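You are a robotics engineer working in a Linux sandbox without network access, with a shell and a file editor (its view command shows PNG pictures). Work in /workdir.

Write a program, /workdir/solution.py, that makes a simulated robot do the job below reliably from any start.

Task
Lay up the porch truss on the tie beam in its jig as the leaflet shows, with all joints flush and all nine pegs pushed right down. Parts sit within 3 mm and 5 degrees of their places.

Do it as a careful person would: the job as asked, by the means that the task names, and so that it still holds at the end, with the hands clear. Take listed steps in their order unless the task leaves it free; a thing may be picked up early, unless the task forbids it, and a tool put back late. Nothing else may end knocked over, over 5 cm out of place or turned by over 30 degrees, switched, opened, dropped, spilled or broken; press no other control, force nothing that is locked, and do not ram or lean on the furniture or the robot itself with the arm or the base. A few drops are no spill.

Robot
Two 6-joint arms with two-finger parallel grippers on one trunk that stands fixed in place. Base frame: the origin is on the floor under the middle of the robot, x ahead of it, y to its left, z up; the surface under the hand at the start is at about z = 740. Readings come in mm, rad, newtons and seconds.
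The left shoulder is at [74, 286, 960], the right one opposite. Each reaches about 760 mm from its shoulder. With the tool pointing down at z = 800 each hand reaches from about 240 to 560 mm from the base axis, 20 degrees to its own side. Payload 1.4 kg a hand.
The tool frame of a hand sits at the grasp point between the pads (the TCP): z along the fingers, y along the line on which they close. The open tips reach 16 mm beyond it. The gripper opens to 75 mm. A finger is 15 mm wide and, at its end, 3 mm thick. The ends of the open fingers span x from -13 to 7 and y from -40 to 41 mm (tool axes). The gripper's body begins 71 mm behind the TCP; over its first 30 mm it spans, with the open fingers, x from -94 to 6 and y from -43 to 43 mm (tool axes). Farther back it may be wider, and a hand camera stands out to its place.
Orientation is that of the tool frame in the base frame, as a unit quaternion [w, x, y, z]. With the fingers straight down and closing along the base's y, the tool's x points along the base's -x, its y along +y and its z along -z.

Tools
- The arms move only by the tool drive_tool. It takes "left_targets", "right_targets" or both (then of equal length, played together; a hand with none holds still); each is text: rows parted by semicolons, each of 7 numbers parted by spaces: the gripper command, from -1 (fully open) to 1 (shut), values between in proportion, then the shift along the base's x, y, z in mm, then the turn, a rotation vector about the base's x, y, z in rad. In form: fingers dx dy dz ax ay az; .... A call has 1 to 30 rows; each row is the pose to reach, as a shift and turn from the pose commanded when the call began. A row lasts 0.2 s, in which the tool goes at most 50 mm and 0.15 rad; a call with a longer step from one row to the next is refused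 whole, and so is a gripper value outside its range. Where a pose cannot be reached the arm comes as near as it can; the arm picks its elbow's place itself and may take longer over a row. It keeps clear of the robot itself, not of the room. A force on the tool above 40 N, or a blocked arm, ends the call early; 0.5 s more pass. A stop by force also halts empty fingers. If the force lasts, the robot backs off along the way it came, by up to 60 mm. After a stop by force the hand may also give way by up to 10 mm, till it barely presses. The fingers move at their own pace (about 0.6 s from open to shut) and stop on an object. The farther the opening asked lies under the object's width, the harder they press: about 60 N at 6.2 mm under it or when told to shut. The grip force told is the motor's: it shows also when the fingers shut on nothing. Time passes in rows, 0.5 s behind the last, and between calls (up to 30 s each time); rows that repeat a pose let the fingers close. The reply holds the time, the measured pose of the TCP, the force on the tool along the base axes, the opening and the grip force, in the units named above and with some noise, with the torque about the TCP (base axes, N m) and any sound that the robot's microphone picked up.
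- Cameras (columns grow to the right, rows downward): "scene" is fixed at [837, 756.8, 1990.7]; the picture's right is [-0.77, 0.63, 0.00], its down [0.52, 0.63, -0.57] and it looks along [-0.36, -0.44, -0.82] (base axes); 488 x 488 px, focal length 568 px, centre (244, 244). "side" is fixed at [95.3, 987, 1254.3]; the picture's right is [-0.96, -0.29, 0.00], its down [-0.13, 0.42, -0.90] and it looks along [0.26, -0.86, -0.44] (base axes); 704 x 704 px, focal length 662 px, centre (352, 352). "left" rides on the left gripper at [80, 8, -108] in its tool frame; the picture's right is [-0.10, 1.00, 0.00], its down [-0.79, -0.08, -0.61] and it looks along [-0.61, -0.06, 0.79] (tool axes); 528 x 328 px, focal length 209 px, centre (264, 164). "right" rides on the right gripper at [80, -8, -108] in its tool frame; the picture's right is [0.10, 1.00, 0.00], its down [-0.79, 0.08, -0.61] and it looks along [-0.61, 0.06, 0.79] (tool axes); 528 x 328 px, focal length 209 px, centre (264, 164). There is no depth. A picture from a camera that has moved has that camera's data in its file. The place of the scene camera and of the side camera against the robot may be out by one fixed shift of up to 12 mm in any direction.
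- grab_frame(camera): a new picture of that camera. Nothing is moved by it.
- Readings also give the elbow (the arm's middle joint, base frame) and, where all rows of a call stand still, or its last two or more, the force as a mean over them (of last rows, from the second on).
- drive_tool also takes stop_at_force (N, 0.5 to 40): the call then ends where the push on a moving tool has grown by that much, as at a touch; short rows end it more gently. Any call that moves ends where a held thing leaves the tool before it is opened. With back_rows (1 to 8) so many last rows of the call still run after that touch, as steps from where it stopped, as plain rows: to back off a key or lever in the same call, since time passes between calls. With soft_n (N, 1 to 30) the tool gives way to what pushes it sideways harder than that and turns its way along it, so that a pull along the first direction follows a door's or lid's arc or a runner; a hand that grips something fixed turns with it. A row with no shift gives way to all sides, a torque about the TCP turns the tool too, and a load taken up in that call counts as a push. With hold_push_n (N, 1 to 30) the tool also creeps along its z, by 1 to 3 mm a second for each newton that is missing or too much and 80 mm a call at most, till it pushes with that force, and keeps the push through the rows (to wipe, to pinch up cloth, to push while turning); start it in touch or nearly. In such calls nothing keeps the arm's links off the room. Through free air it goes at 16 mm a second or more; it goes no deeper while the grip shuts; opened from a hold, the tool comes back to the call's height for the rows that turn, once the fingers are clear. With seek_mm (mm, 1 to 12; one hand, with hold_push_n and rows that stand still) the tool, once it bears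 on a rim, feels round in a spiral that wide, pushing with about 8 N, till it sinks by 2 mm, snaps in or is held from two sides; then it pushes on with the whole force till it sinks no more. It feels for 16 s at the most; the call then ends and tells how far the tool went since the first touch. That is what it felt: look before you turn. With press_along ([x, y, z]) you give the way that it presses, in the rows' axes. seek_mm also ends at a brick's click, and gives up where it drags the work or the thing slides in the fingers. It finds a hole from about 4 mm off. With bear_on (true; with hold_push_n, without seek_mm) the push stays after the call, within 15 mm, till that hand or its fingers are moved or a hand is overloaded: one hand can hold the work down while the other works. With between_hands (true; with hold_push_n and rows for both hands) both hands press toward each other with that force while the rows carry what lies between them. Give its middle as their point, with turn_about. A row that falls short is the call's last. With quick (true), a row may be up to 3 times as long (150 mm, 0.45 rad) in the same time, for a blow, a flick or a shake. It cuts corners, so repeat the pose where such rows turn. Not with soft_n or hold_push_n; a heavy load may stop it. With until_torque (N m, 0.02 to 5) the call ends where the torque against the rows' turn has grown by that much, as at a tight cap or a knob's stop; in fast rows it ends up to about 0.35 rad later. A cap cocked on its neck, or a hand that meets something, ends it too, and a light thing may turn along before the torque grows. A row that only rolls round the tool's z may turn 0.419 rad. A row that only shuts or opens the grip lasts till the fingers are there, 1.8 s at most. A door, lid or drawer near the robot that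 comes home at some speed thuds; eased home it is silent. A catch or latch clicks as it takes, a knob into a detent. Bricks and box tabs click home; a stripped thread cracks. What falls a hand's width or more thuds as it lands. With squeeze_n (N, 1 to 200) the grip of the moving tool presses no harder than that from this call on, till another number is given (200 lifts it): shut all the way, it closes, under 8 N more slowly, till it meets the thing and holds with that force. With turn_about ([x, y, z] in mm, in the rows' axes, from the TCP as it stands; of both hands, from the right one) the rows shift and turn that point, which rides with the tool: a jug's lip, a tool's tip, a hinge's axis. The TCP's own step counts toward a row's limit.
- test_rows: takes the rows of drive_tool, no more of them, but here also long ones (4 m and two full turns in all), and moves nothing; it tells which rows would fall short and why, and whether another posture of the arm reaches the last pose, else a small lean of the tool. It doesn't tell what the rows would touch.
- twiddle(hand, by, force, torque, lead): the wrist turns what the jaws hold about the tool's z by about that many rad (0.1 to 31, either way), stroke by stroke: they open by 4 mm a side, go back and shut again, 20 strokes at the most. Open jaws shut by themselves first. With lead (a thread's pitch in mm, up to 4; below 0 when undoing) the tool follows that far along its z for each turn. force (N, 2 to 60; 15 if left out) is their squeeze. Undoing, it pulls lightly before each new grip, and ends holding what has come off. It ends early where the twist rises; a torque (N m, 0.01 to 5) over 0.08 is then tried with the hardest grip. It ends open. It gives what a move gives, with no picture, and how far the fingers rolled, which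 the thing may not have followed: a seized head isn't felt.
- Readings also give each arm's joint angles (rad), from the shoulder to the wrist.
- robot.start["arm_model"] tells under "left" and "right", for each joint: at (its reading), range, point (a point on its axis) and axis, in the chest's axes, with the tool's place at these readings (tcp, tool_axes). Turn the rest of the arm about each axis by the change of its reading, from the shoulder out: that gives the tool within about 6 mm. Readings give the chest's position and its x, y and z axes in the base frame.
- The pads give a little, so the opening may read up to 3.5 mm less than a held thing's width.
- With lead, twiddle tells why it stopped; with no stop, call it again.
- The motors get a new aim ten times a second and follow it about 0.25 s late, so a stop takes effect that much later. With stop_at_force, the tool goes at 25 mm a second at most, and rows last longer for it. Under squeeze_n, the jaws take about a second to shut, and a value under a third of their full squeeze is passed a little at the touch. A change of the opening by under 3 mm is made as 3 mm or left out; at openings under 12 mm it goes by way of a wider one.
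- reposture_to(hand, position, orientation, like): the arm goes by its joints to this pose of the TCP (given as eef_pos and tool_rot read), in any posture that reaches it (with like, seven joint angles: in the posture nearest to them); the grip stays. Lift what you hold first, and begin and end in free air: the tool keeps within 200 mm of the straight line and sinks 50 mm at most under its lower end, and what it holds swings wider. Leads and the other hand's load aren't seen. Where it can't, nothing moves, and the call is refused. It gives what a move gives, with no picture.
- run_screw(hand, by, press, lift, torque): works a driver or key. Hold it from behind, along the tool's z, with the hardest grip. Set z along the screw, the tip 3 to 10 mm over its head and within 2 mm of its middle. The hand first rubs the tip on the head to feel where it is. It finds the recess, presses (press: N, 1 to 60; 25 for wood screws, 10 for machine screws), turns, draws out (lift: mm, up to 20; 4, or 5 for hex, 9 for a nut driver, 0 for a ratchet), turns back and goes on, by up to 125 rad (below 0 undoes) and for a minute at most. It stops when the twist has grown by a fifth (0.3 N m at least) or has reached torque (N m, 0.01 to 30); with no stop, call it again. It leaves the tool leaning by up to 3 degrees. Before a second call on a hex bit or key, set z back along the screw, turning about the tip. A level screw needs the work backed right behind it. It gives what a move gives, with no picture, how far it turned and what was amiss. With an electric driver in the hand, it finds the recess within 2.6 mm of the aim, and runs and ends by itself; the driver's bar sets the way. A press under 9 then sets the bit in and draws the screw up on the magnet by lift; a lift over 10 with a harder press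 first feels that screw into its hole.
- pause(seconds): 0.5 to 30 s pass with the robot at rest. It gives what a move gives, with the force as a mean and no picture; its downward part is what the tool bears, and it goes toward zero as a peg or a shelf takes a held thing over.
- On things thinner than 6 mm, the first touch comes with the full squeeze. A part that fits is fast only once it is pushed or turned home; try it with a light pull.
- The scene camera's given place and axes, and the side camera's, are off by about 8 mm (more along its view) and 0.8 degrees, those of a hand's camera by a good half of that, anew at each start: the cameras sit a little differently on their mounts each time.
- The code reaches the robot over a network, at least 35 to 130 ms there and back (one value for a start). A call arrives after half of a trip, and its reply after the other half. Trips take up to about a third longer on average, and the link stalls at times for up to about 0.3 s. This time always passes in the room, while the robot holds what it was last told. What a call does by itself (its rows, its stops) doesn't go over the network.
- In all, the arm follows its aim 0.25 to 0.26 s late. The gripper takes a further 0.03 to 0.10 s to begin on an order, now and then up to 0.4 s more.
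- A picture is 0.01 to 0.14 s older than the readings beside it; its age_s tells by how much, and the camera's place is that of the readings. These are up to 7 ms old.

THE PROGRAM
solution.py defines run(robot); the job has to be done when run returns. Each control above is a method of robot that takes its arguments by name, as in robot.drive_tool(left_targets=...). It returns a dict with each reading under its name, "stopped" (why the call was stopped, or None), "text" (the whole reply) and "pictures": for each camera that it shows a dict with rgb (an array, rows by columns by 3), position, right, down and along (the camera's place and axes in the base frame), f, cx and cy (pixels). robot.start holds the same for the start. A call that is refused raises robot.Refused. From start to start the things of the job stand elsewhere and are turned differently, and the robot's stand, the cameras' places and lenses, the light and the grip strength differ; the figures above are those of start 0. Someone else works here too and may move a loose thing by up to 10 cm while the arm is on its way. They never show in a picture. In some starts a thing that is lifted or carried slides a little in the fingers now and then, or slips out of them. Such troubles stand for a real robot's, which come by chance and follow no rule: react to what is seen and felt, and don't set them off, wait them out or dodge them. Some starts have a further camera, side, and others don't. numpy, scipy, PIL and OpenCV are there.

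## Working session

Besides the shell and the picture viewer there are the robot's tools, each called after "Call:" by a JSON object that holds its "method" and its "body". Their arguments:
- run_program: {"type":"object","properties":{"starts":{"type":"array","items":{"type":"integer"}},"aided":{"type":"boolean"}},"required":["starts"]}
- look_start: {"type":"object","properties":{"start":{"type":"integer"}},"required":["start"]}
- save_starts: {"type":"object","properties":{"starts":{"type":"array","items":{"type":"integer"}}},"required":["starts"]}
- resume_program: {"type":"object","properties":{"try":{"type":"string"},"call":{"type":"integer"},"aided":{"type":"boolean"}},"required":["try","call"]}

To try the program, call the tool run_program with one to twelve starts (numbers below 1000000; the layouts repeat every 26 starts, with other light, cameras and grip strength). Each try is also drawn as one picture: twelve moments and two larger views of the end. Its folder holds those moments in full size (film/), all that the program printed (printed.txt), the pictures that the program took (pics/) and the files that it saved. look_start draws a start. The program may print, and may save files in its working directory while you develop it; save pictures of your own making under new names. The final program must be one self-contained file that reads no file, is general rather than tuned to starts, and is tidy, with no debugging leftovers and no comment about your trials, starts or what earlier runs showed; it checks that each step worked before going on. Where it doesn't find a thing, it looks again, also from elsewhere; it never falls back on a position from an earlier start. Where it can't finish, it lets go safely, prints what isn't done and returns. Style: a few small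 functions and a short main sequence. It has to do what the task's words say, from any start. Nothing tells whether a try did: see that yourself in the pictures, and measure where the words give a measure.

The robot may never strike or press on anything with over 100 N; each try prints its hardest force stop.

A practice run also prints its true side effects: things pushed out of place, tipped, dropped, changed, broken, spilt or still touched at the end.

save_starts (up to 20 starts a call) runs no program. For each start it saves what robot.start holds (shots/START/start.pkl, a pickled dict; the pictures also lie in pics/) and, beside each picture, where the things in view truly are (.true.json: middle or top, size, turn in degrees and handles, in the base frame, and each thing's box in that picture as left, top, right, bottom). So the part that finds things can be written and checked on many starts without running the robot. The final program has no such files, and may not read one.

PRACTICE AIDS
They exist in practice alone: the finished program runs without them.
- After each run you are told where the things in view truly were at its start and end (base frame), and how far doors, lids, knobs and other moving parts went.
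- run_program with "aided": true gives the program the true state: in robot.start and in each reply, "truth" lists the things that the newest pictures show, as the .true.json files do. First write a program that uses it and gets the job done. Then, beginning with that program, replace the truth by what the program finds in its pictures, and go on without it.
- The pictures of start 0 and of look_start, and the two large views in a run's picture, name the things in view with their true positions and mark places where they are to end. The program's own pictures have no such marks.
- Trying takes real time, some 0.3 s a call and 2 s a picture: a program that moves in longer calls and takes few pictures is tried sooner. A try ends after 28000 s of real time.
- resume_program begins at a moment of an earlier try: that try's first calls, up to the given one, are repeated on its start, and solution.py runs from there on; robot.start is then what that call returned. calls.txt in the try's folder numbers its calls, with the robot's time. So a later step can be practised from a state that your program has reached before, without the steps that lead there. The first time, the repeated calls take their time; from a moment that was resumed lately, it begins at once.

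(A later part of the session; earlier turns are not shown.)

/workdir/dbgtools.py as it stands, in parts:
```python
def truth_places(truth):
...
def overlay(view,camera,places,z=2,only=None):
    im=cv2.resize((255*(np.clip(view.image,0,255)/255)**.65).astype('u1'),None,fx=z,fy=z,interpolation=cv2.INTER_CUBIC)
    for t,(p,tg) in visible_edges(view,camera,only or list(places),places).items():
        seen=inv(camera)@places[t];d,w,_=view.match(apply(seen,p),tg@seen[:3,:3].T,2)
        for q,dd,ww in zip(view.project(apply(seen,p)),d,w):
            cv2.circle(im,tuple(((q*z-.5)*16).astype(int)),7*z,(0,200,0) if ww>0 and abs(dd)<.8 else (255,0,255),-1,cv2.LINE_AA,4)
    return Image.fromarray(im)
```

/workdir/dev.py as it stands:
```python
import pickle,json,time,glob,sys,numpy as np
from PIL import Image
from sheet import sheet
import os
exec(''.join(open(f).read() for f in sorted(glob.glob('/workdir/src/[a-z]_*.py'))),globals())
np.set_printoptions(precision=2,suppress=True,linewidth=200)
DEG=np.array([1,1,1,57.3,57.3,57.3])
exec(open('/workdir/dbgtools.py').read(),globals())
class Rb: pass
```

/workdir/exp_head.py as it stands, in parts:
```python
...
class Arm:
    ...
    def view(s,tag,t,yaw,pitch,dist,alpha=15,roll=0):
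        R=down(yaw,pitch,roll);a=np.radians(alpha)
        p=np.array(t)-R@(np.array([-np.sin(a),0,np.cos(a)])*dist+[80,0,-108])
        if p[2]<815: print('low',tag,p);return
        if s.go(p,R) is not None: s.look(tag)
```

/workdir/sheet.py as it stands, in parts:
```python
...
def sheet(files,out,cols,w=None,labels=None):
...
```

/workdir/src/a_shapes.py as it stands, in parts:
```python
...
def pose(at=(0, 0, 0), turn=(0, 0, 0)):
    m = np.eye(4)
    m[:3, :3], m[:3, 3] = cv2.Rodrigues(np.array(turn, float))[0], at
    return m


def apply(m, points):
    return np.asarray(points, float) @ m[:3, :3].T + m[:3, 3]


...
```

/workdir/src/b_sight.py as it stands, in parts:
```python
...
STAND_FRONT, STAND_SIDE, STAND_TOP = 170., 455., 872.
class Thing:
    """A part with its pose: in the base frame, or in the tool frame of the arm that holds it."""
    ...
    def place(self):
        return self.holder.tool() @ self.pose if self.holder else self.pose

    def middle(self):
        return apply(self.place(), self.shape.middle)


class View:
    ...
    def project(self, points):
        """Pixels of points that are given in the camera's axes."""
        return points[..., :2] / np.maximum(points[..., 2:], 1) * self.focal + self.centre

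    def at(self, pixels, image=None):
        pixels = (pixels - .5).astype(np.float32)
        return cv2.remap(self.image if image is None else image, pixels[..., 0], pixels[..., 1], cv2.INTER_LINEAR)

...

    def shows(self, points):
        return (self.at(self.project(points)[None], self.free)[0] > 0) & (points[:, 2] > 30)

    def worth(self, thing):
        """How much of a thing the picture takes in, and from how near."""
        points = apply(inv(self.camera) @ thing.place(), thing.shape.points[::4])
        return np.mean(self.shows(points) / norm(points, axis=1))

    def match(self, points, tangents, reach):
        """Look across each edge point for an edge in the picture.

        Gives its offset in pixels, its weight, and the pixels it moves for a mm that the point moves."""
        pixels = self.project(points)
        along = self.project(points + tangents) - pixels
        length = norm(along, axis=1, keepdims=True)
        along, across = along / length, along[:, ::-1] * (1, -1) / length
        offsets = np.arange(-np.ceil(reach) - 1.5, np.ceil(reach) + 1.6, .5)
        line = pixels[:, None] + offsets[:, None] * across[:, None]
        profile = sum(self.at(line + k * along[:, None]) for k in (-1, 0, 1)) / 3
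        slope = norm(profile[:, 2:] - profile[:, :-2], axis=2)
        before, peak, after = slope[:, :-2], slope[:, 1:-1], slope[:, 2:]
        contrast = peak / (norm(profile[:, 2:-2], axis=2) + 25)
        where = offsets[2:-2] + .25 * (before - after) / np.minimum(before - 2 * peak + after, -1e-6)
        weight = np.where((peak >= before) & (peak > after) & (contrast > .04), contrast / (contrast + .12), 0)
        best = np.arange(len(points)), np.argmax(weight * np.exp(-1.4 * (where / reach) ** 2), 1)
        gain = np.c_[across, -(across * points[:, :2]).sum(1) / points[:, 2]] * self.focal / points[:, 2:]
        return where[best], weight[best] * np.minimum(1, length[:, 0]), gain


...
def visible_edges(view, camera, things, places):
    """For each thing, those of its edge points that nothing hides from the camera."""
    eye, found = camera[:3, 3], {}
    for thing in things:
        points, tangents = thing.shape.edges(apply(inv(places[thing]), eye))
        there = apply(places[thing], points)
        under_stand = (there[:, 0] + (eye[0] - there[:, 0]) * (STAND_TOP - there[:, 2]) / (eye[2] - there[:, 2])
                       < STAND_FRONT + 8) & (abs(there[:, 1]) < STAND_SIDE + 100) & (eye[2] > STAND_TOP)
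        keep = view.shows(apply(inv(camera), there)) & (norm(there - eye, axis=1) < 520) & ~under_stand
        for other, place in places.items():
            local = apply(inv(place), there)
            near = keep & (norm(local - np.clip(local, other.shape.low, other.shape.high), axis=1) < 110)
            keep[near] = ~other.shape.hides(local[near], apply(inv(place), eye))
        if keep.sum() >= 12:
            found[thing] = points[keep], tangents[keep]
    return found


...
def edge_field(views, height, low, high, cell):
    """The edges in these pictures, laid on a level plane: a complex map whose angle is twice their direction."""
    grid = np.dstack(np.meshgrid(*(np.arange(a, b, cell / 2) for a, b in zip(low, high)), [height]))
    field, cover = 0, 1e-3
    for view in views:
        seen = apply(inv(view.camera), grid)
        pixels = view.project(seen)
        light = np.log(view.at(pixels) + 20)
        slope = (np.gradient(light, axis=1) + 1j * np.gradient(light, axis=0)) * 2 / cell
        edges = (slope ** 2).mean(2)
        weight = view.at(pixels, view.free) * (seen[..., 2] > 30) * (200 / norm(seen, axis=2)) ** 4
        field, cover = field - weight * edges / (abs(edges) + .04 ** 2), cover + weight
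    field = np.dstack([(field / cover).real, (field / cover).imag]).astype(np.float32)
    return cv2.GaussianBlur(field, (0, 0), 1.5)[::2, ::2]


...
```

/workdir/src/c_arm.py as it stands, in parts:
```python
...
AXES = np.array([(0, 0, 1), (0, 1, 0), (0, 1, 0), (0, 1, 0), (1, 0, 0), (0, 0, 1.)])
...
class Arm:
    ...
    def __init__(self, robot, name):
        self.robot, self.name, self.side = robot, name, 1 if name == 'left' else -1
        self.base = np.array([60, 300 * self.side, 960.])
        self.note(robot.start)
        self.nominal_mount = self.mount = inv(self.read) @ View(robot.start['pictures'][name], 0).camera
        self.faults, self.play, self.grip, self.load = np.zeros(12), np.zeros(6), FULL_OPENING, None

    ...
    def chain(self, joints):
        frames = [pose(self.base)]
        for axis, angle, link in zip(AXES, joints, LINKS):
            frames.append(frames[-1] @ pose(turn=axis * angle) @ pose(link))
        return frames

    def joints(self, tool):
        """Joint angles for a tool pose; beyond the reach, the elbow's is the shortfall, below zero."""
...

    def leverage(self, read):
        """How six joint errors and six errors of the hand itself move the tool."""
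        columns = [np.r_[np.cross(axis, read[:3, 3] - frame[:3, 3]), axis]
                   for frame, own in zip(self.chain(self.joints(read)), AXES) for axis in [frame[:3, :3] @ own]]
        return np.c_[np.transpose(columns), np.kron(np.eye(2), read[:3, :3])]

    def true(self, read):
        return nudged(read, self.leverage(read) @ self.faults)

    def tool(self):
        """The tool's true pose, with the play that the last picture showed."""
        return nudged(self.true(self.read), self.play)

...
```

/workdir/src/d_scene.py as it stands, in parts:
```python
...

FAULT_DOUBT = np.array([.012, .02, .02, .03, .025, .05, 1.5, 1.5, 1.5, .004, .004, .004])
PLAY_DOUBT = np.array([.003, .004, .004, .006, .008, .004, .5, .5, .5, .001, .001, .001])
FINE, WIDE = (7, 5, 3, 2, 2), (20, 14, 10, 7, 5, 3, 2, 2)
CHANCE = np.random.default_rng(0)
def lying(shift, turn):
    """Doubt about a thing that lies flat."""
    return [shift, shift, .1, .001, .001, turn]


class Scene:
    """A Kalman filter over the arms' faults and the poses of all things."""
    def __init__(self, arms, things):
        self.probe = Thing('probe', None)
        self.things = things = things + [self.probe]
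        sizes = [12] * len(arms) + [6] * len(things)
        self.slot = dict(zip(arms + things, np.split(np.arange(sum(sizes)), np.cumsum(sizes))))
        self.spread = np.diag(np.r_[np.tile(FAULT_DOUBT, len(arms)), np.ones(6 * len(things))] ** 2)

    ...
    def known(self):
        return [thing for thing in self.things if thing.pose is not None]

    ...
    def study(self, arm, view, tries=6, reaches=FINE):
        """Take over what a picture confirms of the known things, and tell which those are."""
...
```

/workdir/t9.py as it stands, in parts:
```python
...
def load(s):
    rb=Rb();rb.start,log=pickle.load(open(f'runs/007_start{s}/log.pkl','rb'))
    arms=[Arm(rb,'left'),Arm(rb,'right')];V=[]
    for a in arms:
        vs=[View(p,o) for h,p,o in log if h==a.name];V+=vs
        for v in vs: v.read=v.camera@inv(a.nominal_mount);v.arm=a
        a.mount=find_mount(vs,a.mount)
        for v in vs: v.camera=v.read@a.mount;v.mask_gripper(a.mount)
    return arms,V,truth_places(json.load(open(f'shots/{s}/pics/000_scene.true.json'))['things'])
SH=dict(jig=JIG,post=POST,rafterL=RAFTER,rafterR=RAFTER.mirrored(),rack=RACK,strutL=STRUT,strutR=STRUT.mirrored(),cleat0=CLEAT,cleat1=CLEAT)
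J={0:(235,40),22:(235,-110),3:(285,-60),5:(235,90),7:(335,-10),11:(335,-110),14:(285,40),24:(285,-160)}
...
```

```bash
cd /workdir; python - <<'E'
s=open('src/c_arm.py').read()
a=s.index('    def leverage(');b=s.index('    def true(')
s=s[:a]+'''    def leverage(self, read):
        """How errors of the six joints, of the base's tilt, of the hand's place and of the base's move the tool."""
        frames = np.array(self.chain(self.joints(read)))
        axes = np.r_[np.einsum('nij,nj->ni', frames[:6, :3, :3], AXES), np.eye(2, 3), read[:3, :3].T]
        pivots = np.r_[frames[:6, :3, 3], [self.base] * 2, [read[:3, 3]] * 3]
        return np.r_[np.c_[np.cross(axes, read[:3, 3] - pivots), axes], np.c_[read[:3, :3].T, np.zeros((3, 3))],
                     np.eye(3, 6)].T

'''+s[b:]
s=s.replace("np.zeros(12), np.zeros(6)","np.zeros(17), np.zeros(6)")
open('src/c_arm.py','w').write(s)
s=open('src/d_scene.py').read()
a=s.index('FAULT_DOUBT =');b=s.index('FINE, WIDE')
s=s[:a]+'''FAULT_DOUBT = np.array([.012, .02, .02, .03, .03, .05, .004, .012, .004, .004, .004, 2, 2, 3, 7, 4, 3])
PLAY_DOUBT = np.array([.003, .004, .004, .005, .007, .004, 0, 0, .001, .001, .001, .5, .5, .5, .3, .3, .3])
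'''+s[b:]
s=s.replace("[12] * len(arms)","[len(FAULT_DOUBT)] * len(arms)")
open('src/d_scene.py','w').write(s)
E
python t8.py 0 22 14 11
```

```text
0 left [0, 0, 1, 1, 1, 1, 1, 1, 0, 0] [236.69  41.02] 0.52 2.7s
0 right [1, 1, 1, 1, 1, 1, 0, 1, 0, 0] [230.25  42.37] -0.01 3.4s
   post [0.67 0.5  0.42] [-2.4  3.  -0.1] 8.1s
   rafterR [0.82 0.7  0.67] [-3.8  1.6  0. ] 18.6s
   rafterL [0.7  0.5  0.48] [-2.   1.6  0.1] 23.9s
   rack [0.83 0.39 0.36] [-5.  -5.3 90.8] 26.4s
   strutR [0.89 0.87 0.87] [ 16.1 175.3 -15.3] 31.4s
   strutL [0.72 0.67 0.52] [  62.4 -159.5   16.4] 34.0s
   cleat0 [0.78 0.73 0.28] [-2.1  3.7  0.8] 35.8s
   cleat1 [0.73 0.3  0.24] [-2.2  2.7 -0.6] 37.5s
22 left [1, 1, 1, 1, 1, 1, 0, 1, 0, 0] [ 234.7  -110.96] 0.13 1.3s
22 right [1, 1, 1, 1, 1, 1, 1, 1, 1, 1] [ 229.76 -109.79] -0.07 1.8s
   post [0.88 0.54 0.3 ] [-2.  -0.8  0.1] 6.5s
   rafterL [0.91 0.81 0.72] [ 0.4 -1.8 -1.1] 17.2s
   rafterR [0.72 0.47 0.44] [-4.6  2.3 -0.1] 22.6s
   rack [0.87 0.37 0.33] [-1.3 -7.  89.1] 25.0s
   strutL [0.76 0.7  0.68] [-5.5  2.9  0.1] 30.0s
   strutR [0.71 0.7  0.46] [-134.8   71.    40.4] 32.5s
   cleat0 [0.82 0.8  0.31] [-6.4 -2.2 -0.6] 34.5s
   cleat1 [0.8  0.31 0.28] [-1.9  0.8 -0.9] 36.5s
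14 left [0, 0, 1, 1, 0, 0, 0, 0, 0, 0] [322.32  21.11] 2.4 3.1s
14 right [0, 1, 1, 1, 1, 1, 1, 1, 0, 0] [300.22  27.23] -0.65 4.8s
   post [0.36 0.34 0.31] [ 510.1 -351.9   46.7] 8.9s
   rafterR [0.48 0.46 0.46] [ 538.5 -157.2 -134.6] 19.3s
   rafterL [0.42 0.34 0.34] [ 7.2 27.3  0.6] 24.8s
   rack [0.76 0.53 0.41] [ -8.5  16.6 179.7] 27.3s
   strutR [0.9  0.82 0.79] [  3.1 -14.5  -1.2] 32.2s
   strutL [0.82 0.71 0.42] [  9.2 -16.6  -0.4] 34.8s
   cleat0 [0.38 0.32 0.3 ] [14.7  4.4  0.5] 36.6s
   cleat1 [0.33 0.31 0.25] [-755.4  483.7 -115.2] 38.4s
11 left [1, 1, 1, 1, 1, 1, 0, 1, 0, 0] [ 346.33 -110.57] -0.27 1.5s
11 right [1, 1, 1, 1, 1, 1, 1, 1, 1, 1] [ 337.53 -110.96] -0.13 2.0s
   post [0.71 0.61 0.5 ] [10.  -1.6 -0.8] 6.2s
   rafterL [0.91 0.83 0.77] [ 8.9 -1.  -0.6] 16.3s
   rafterR [0.83 0.52 0.52] [ 2.2 -1.  -0.6] 21.6s
   rack [0.87 0.48 0.34] [ -1.4  -2.9 -89.9] 24.2s
   strutL [0.81 0.72 0.7 ] [ 2.2 -0.1 -0.3] 29.3s
   strutR [0.74 0.58 0.51] [ 2.1 -2.3  0.5] 31.9s
   cleat0 [0.89 0.84 0.28] [ 9.7  0.3 -0.2] 33.7s
   cleat1 [0.84 0.46 0.28] [ 9.5  0.6 -0.2] 35.5s
```

```bash
cd /workdir; cat > t11.py <<'E'
from t9 import *
ims=[];lab=[]
for s in (0,22):
    arms,V,T=load(s);T['jig']=pose((*J[s],749))
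    P={n:Thing(n,sh) for n,sh in SH.items()};sc=Scene(arms,list(P.values()))
    for n,t in P.items():
        if 'strut' not in n: sc.put(t,T[n],lying(.5,.005))
    for v in V[10:]: sc.study(v.arm,v,12,WIDE)
    tr=[t for t in json.load(open(f'shots/{s}/pics/000_scene.true.json'))['things'] if 'strut' in t['name']]
    for t in tr:
        alt=truth_places([t,t])
        for n in('strutL','strutR'):
            p=sc.probe;p.shape=SH[n];sc.put(p,alt[n],lying(3,.03))
            vs=sorted(V,key=lambda v:-v.worth(p))[:3];fs=[sc.fit(v.arm,v,[p],4) for v in vs]
            print(s,t['centre'],n,[(V.index(v),round(f.support[p],2),f.count[p]) for v,f in zip(vs,fs)])
            v,f=vs[0],fs[0];im=overlay(v,f.camera,f.places,4,[p]);c=v.project(apply(inv(f.camera),p.middle()))*4
            ims.append(im.crop((c[0]-200,c[1]-200,c[0]+200,c[1]+200)));lab.append(n)
sheet(ims,'v/a.png',4,labels=lab)
E
python t11.py
```

```text
Traceback (most recent call last):
  File "/workdir/t11.py", line 15, in <module>
    print(s,t['centre'],n,[(V.index(v),round(f.support[p],2),f.count[p]) for v,f in zip(vs,fs)])
                                             ~~~~~~~~~^^^
KeyError: <dev.Thing object at 0x7ff4fe15d050>
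```

View /workdir/v/a.png

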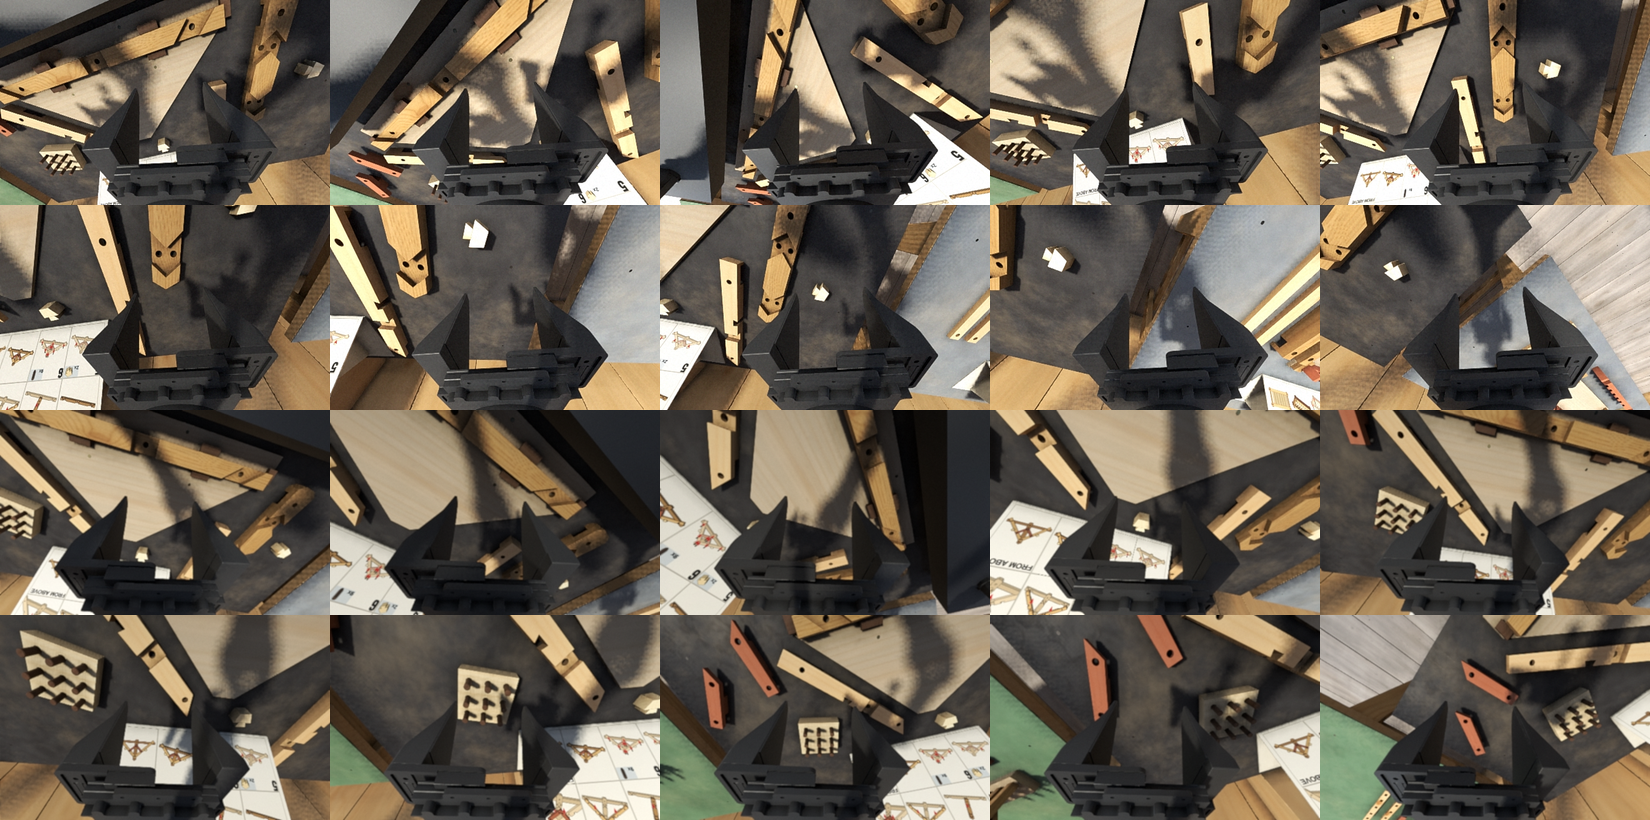

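```bash
cd /workdir; python - <<'E'
s=open('src/b_sight.py').read()
a=s.index('    def worth(');b=s.index('    def match(')
s=s[:a]+'''    def takes_in(self, points, camera):
        """Which points of the base frame are in the picture, near enough and clear of the gripper and the stand."""
        ray = camera[:3, 3] - points
        at_stand = points + ray * (STAND_TOP - points[..., 2:]) / ray[..., 2:]
        hidden = (at_stand[..., 0] < STAND_FRONT + 8) & (abs(at_stand[..., 1]) < STAND_SIDE + 8)
        seen = apply(inv(camera), points)
        free = self.at(np.atleast_3d(self.project(seen).T).T, self.free).reshape(hidden.shape) > 0
        return free & ~hidden & (seen[..., 2] > 30) & (norm(ray, axis=-1) < 520)

    def worth(self, thing):
        """How much of a thing the picture takes in, and from how near."""
        points = apply(thing.place(), thing.shape.points[::4])
        return np.mean(self.takes_in(points, self.camera) / norm(points - self.camera[:3, 3], axis=1))

'''+s[b:]
a=s.index('    def shows(');b=s.index('    def takes_in(')
s=s[:a]+s[b:]
s=s.replace("free = self.at(np.atleast_3d(self.project(seen).T).T, self.free).reshape(hidden.shape) > 0","free = self.at(self.project(seen).reshape(len(seen), -1, 2), self.free).reshape(hidden.shape) > 0")
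a=s.index('        under_stand =');b=s.index('        for other, place in places.items():')
s=s[:a]+"        keep = view.takes_in(there, camera)\n"+s[b:]
s=s.replace("weight = view.at(pixels, view.free) * (seen[..., 2] > 30) * (200 / norm(seen, axis=2)) ** 4","weight = view.takes_in(grid, view.camera) * (200 / norm(seen, axis=2)) ** 4")
open('src/b_sight.py','w').write(s)
E
sed -i 's/round(f.support\[p\],2),f.count\[p\]/round(f.support.get(p,0),2),f.count.get(p)/' t11.py; python t11.py
```

```text
0 [249.0, -359.0, 755.0] strutL [(17, np.float64(0.92), 111), (19, np.float64(0.94), 133), (14, np.float64(0.92), 131)]
0 [249.0, -359.0, 755.0] strutR [(17, np.float64(0.92), 111), (19, np.float64(0.96), 142), (14, np.float64(0.93), 125)]
0 [274.0, -534.0, 755.0] strutL [(19, np.float64(0.63), 253), (17, np.float64(0.75), 275), (18, np.float64(0.97), 108)]
0 [274.0, -534.0, 755.0] strutR [(19, np.float64(0.83), 219), (17, np.float64(0.93), 264), (18, np.float64(0.97), 109)]
22 [270.0, -518.0, 755.0] strutL [(19, np.float64(0.72), 221), (17, np.float64(0.83), 275), (18, np.float64(0.84), 98)]
22 [270.0, -518.0, 755.0] strutR [(19, np.float64(0.64), 202), (17, np.float64(0.68), 268), (18, np.float64(0.86), 116)]
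22 [325.0, -655.0, 755.0] strutL [(18, np.float64(0.65), 184), (19, np.float64(0.5), 290), (17, np.float64(0.7), 275)]
22 [325.0, -655.0, 755.0] strutR [(19, np.float64(0.62), 268), (18, np.float64(0.79), 192), (17, np.float64(0.8), 292)]
```

View /workdir/v/a.png

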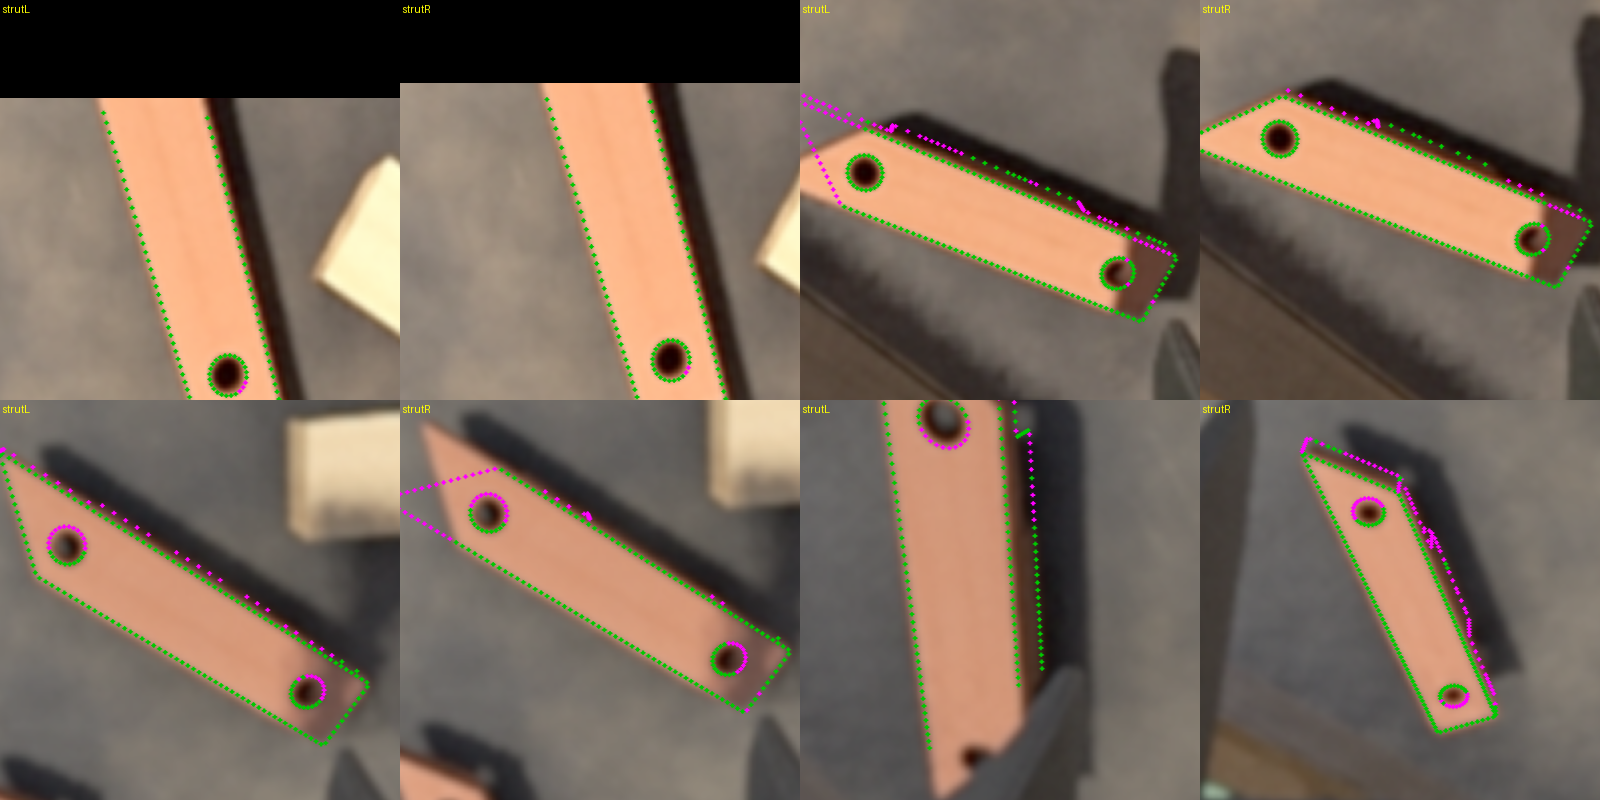

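```bash
cd /workdir; cat > t12.py <<'E'
from t9 import *
ims=[];lab=[];store={}
for s in J:
    arms,V,T=load(s);T['jig']=pose((*J[s],749))
    P={n:Thing(n,sh) for n,sh in SH.items()};sc=Scene(arms,list(P.values()))
    for n,t in P.items(): sc.put(t,T[n],lying(.5,.005))
    for k in range(2):
        for v in V: sc.study(v.arm,v,12,WIDE if k==0 else FINE)
    res=[]
    for g in(1,1.5,2.2):
        sup=[]
        for v in V[::2]:
            im0=v.image;v.image=(255*(np.maximum(im0,0)/255)**g).astype('f')
            f=sc.fit(v.arm,v,sc.known());v.image=im0
            sup+=[(f.support[t],f.count[t]) for t in f.edges]
        sup=np.array(sup);res.append(sup[:,0]@sup[:,1]/sup[:,1].sum())
    print(s,np.array(res).round(3))
    x0,y0=J[s];grid=np.dstack(np.meshgrid(x0+np.arange(250,550,1.),y0+np.arange(350,-350,-1.),[740.]));acc=0;W=1e-9
    for v in V:
        seen=apply(inv(v.camera),grid);w=(v.takes_in(grid,v.camera)*(200/norm(seen,axis=2))**6)[...,None];acc=acc+w*v.at(v.project(seen));W=W+w
    ims.append(Image.fromarray((acc/W).astype('u1')));lab.append(s)
    store[s]=[(v.camera,v.image,v.focal) for v in V]
sheet(ims,'v/a.png',8,labels=lab,w=240)
E
python t12.py
```

```text
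0 [0.81 0.83 0.77]
22 [0.84 0.85 0.81]
3 [0.88 0.89 0.83]
5 [0.87 0.87 0.79]
7 [0.86 0.87 0.84]
11 [0.85 0.87 0.83]
14 [0.85 0.87 0.83]
24 [0.86 0.86 0.79]
```

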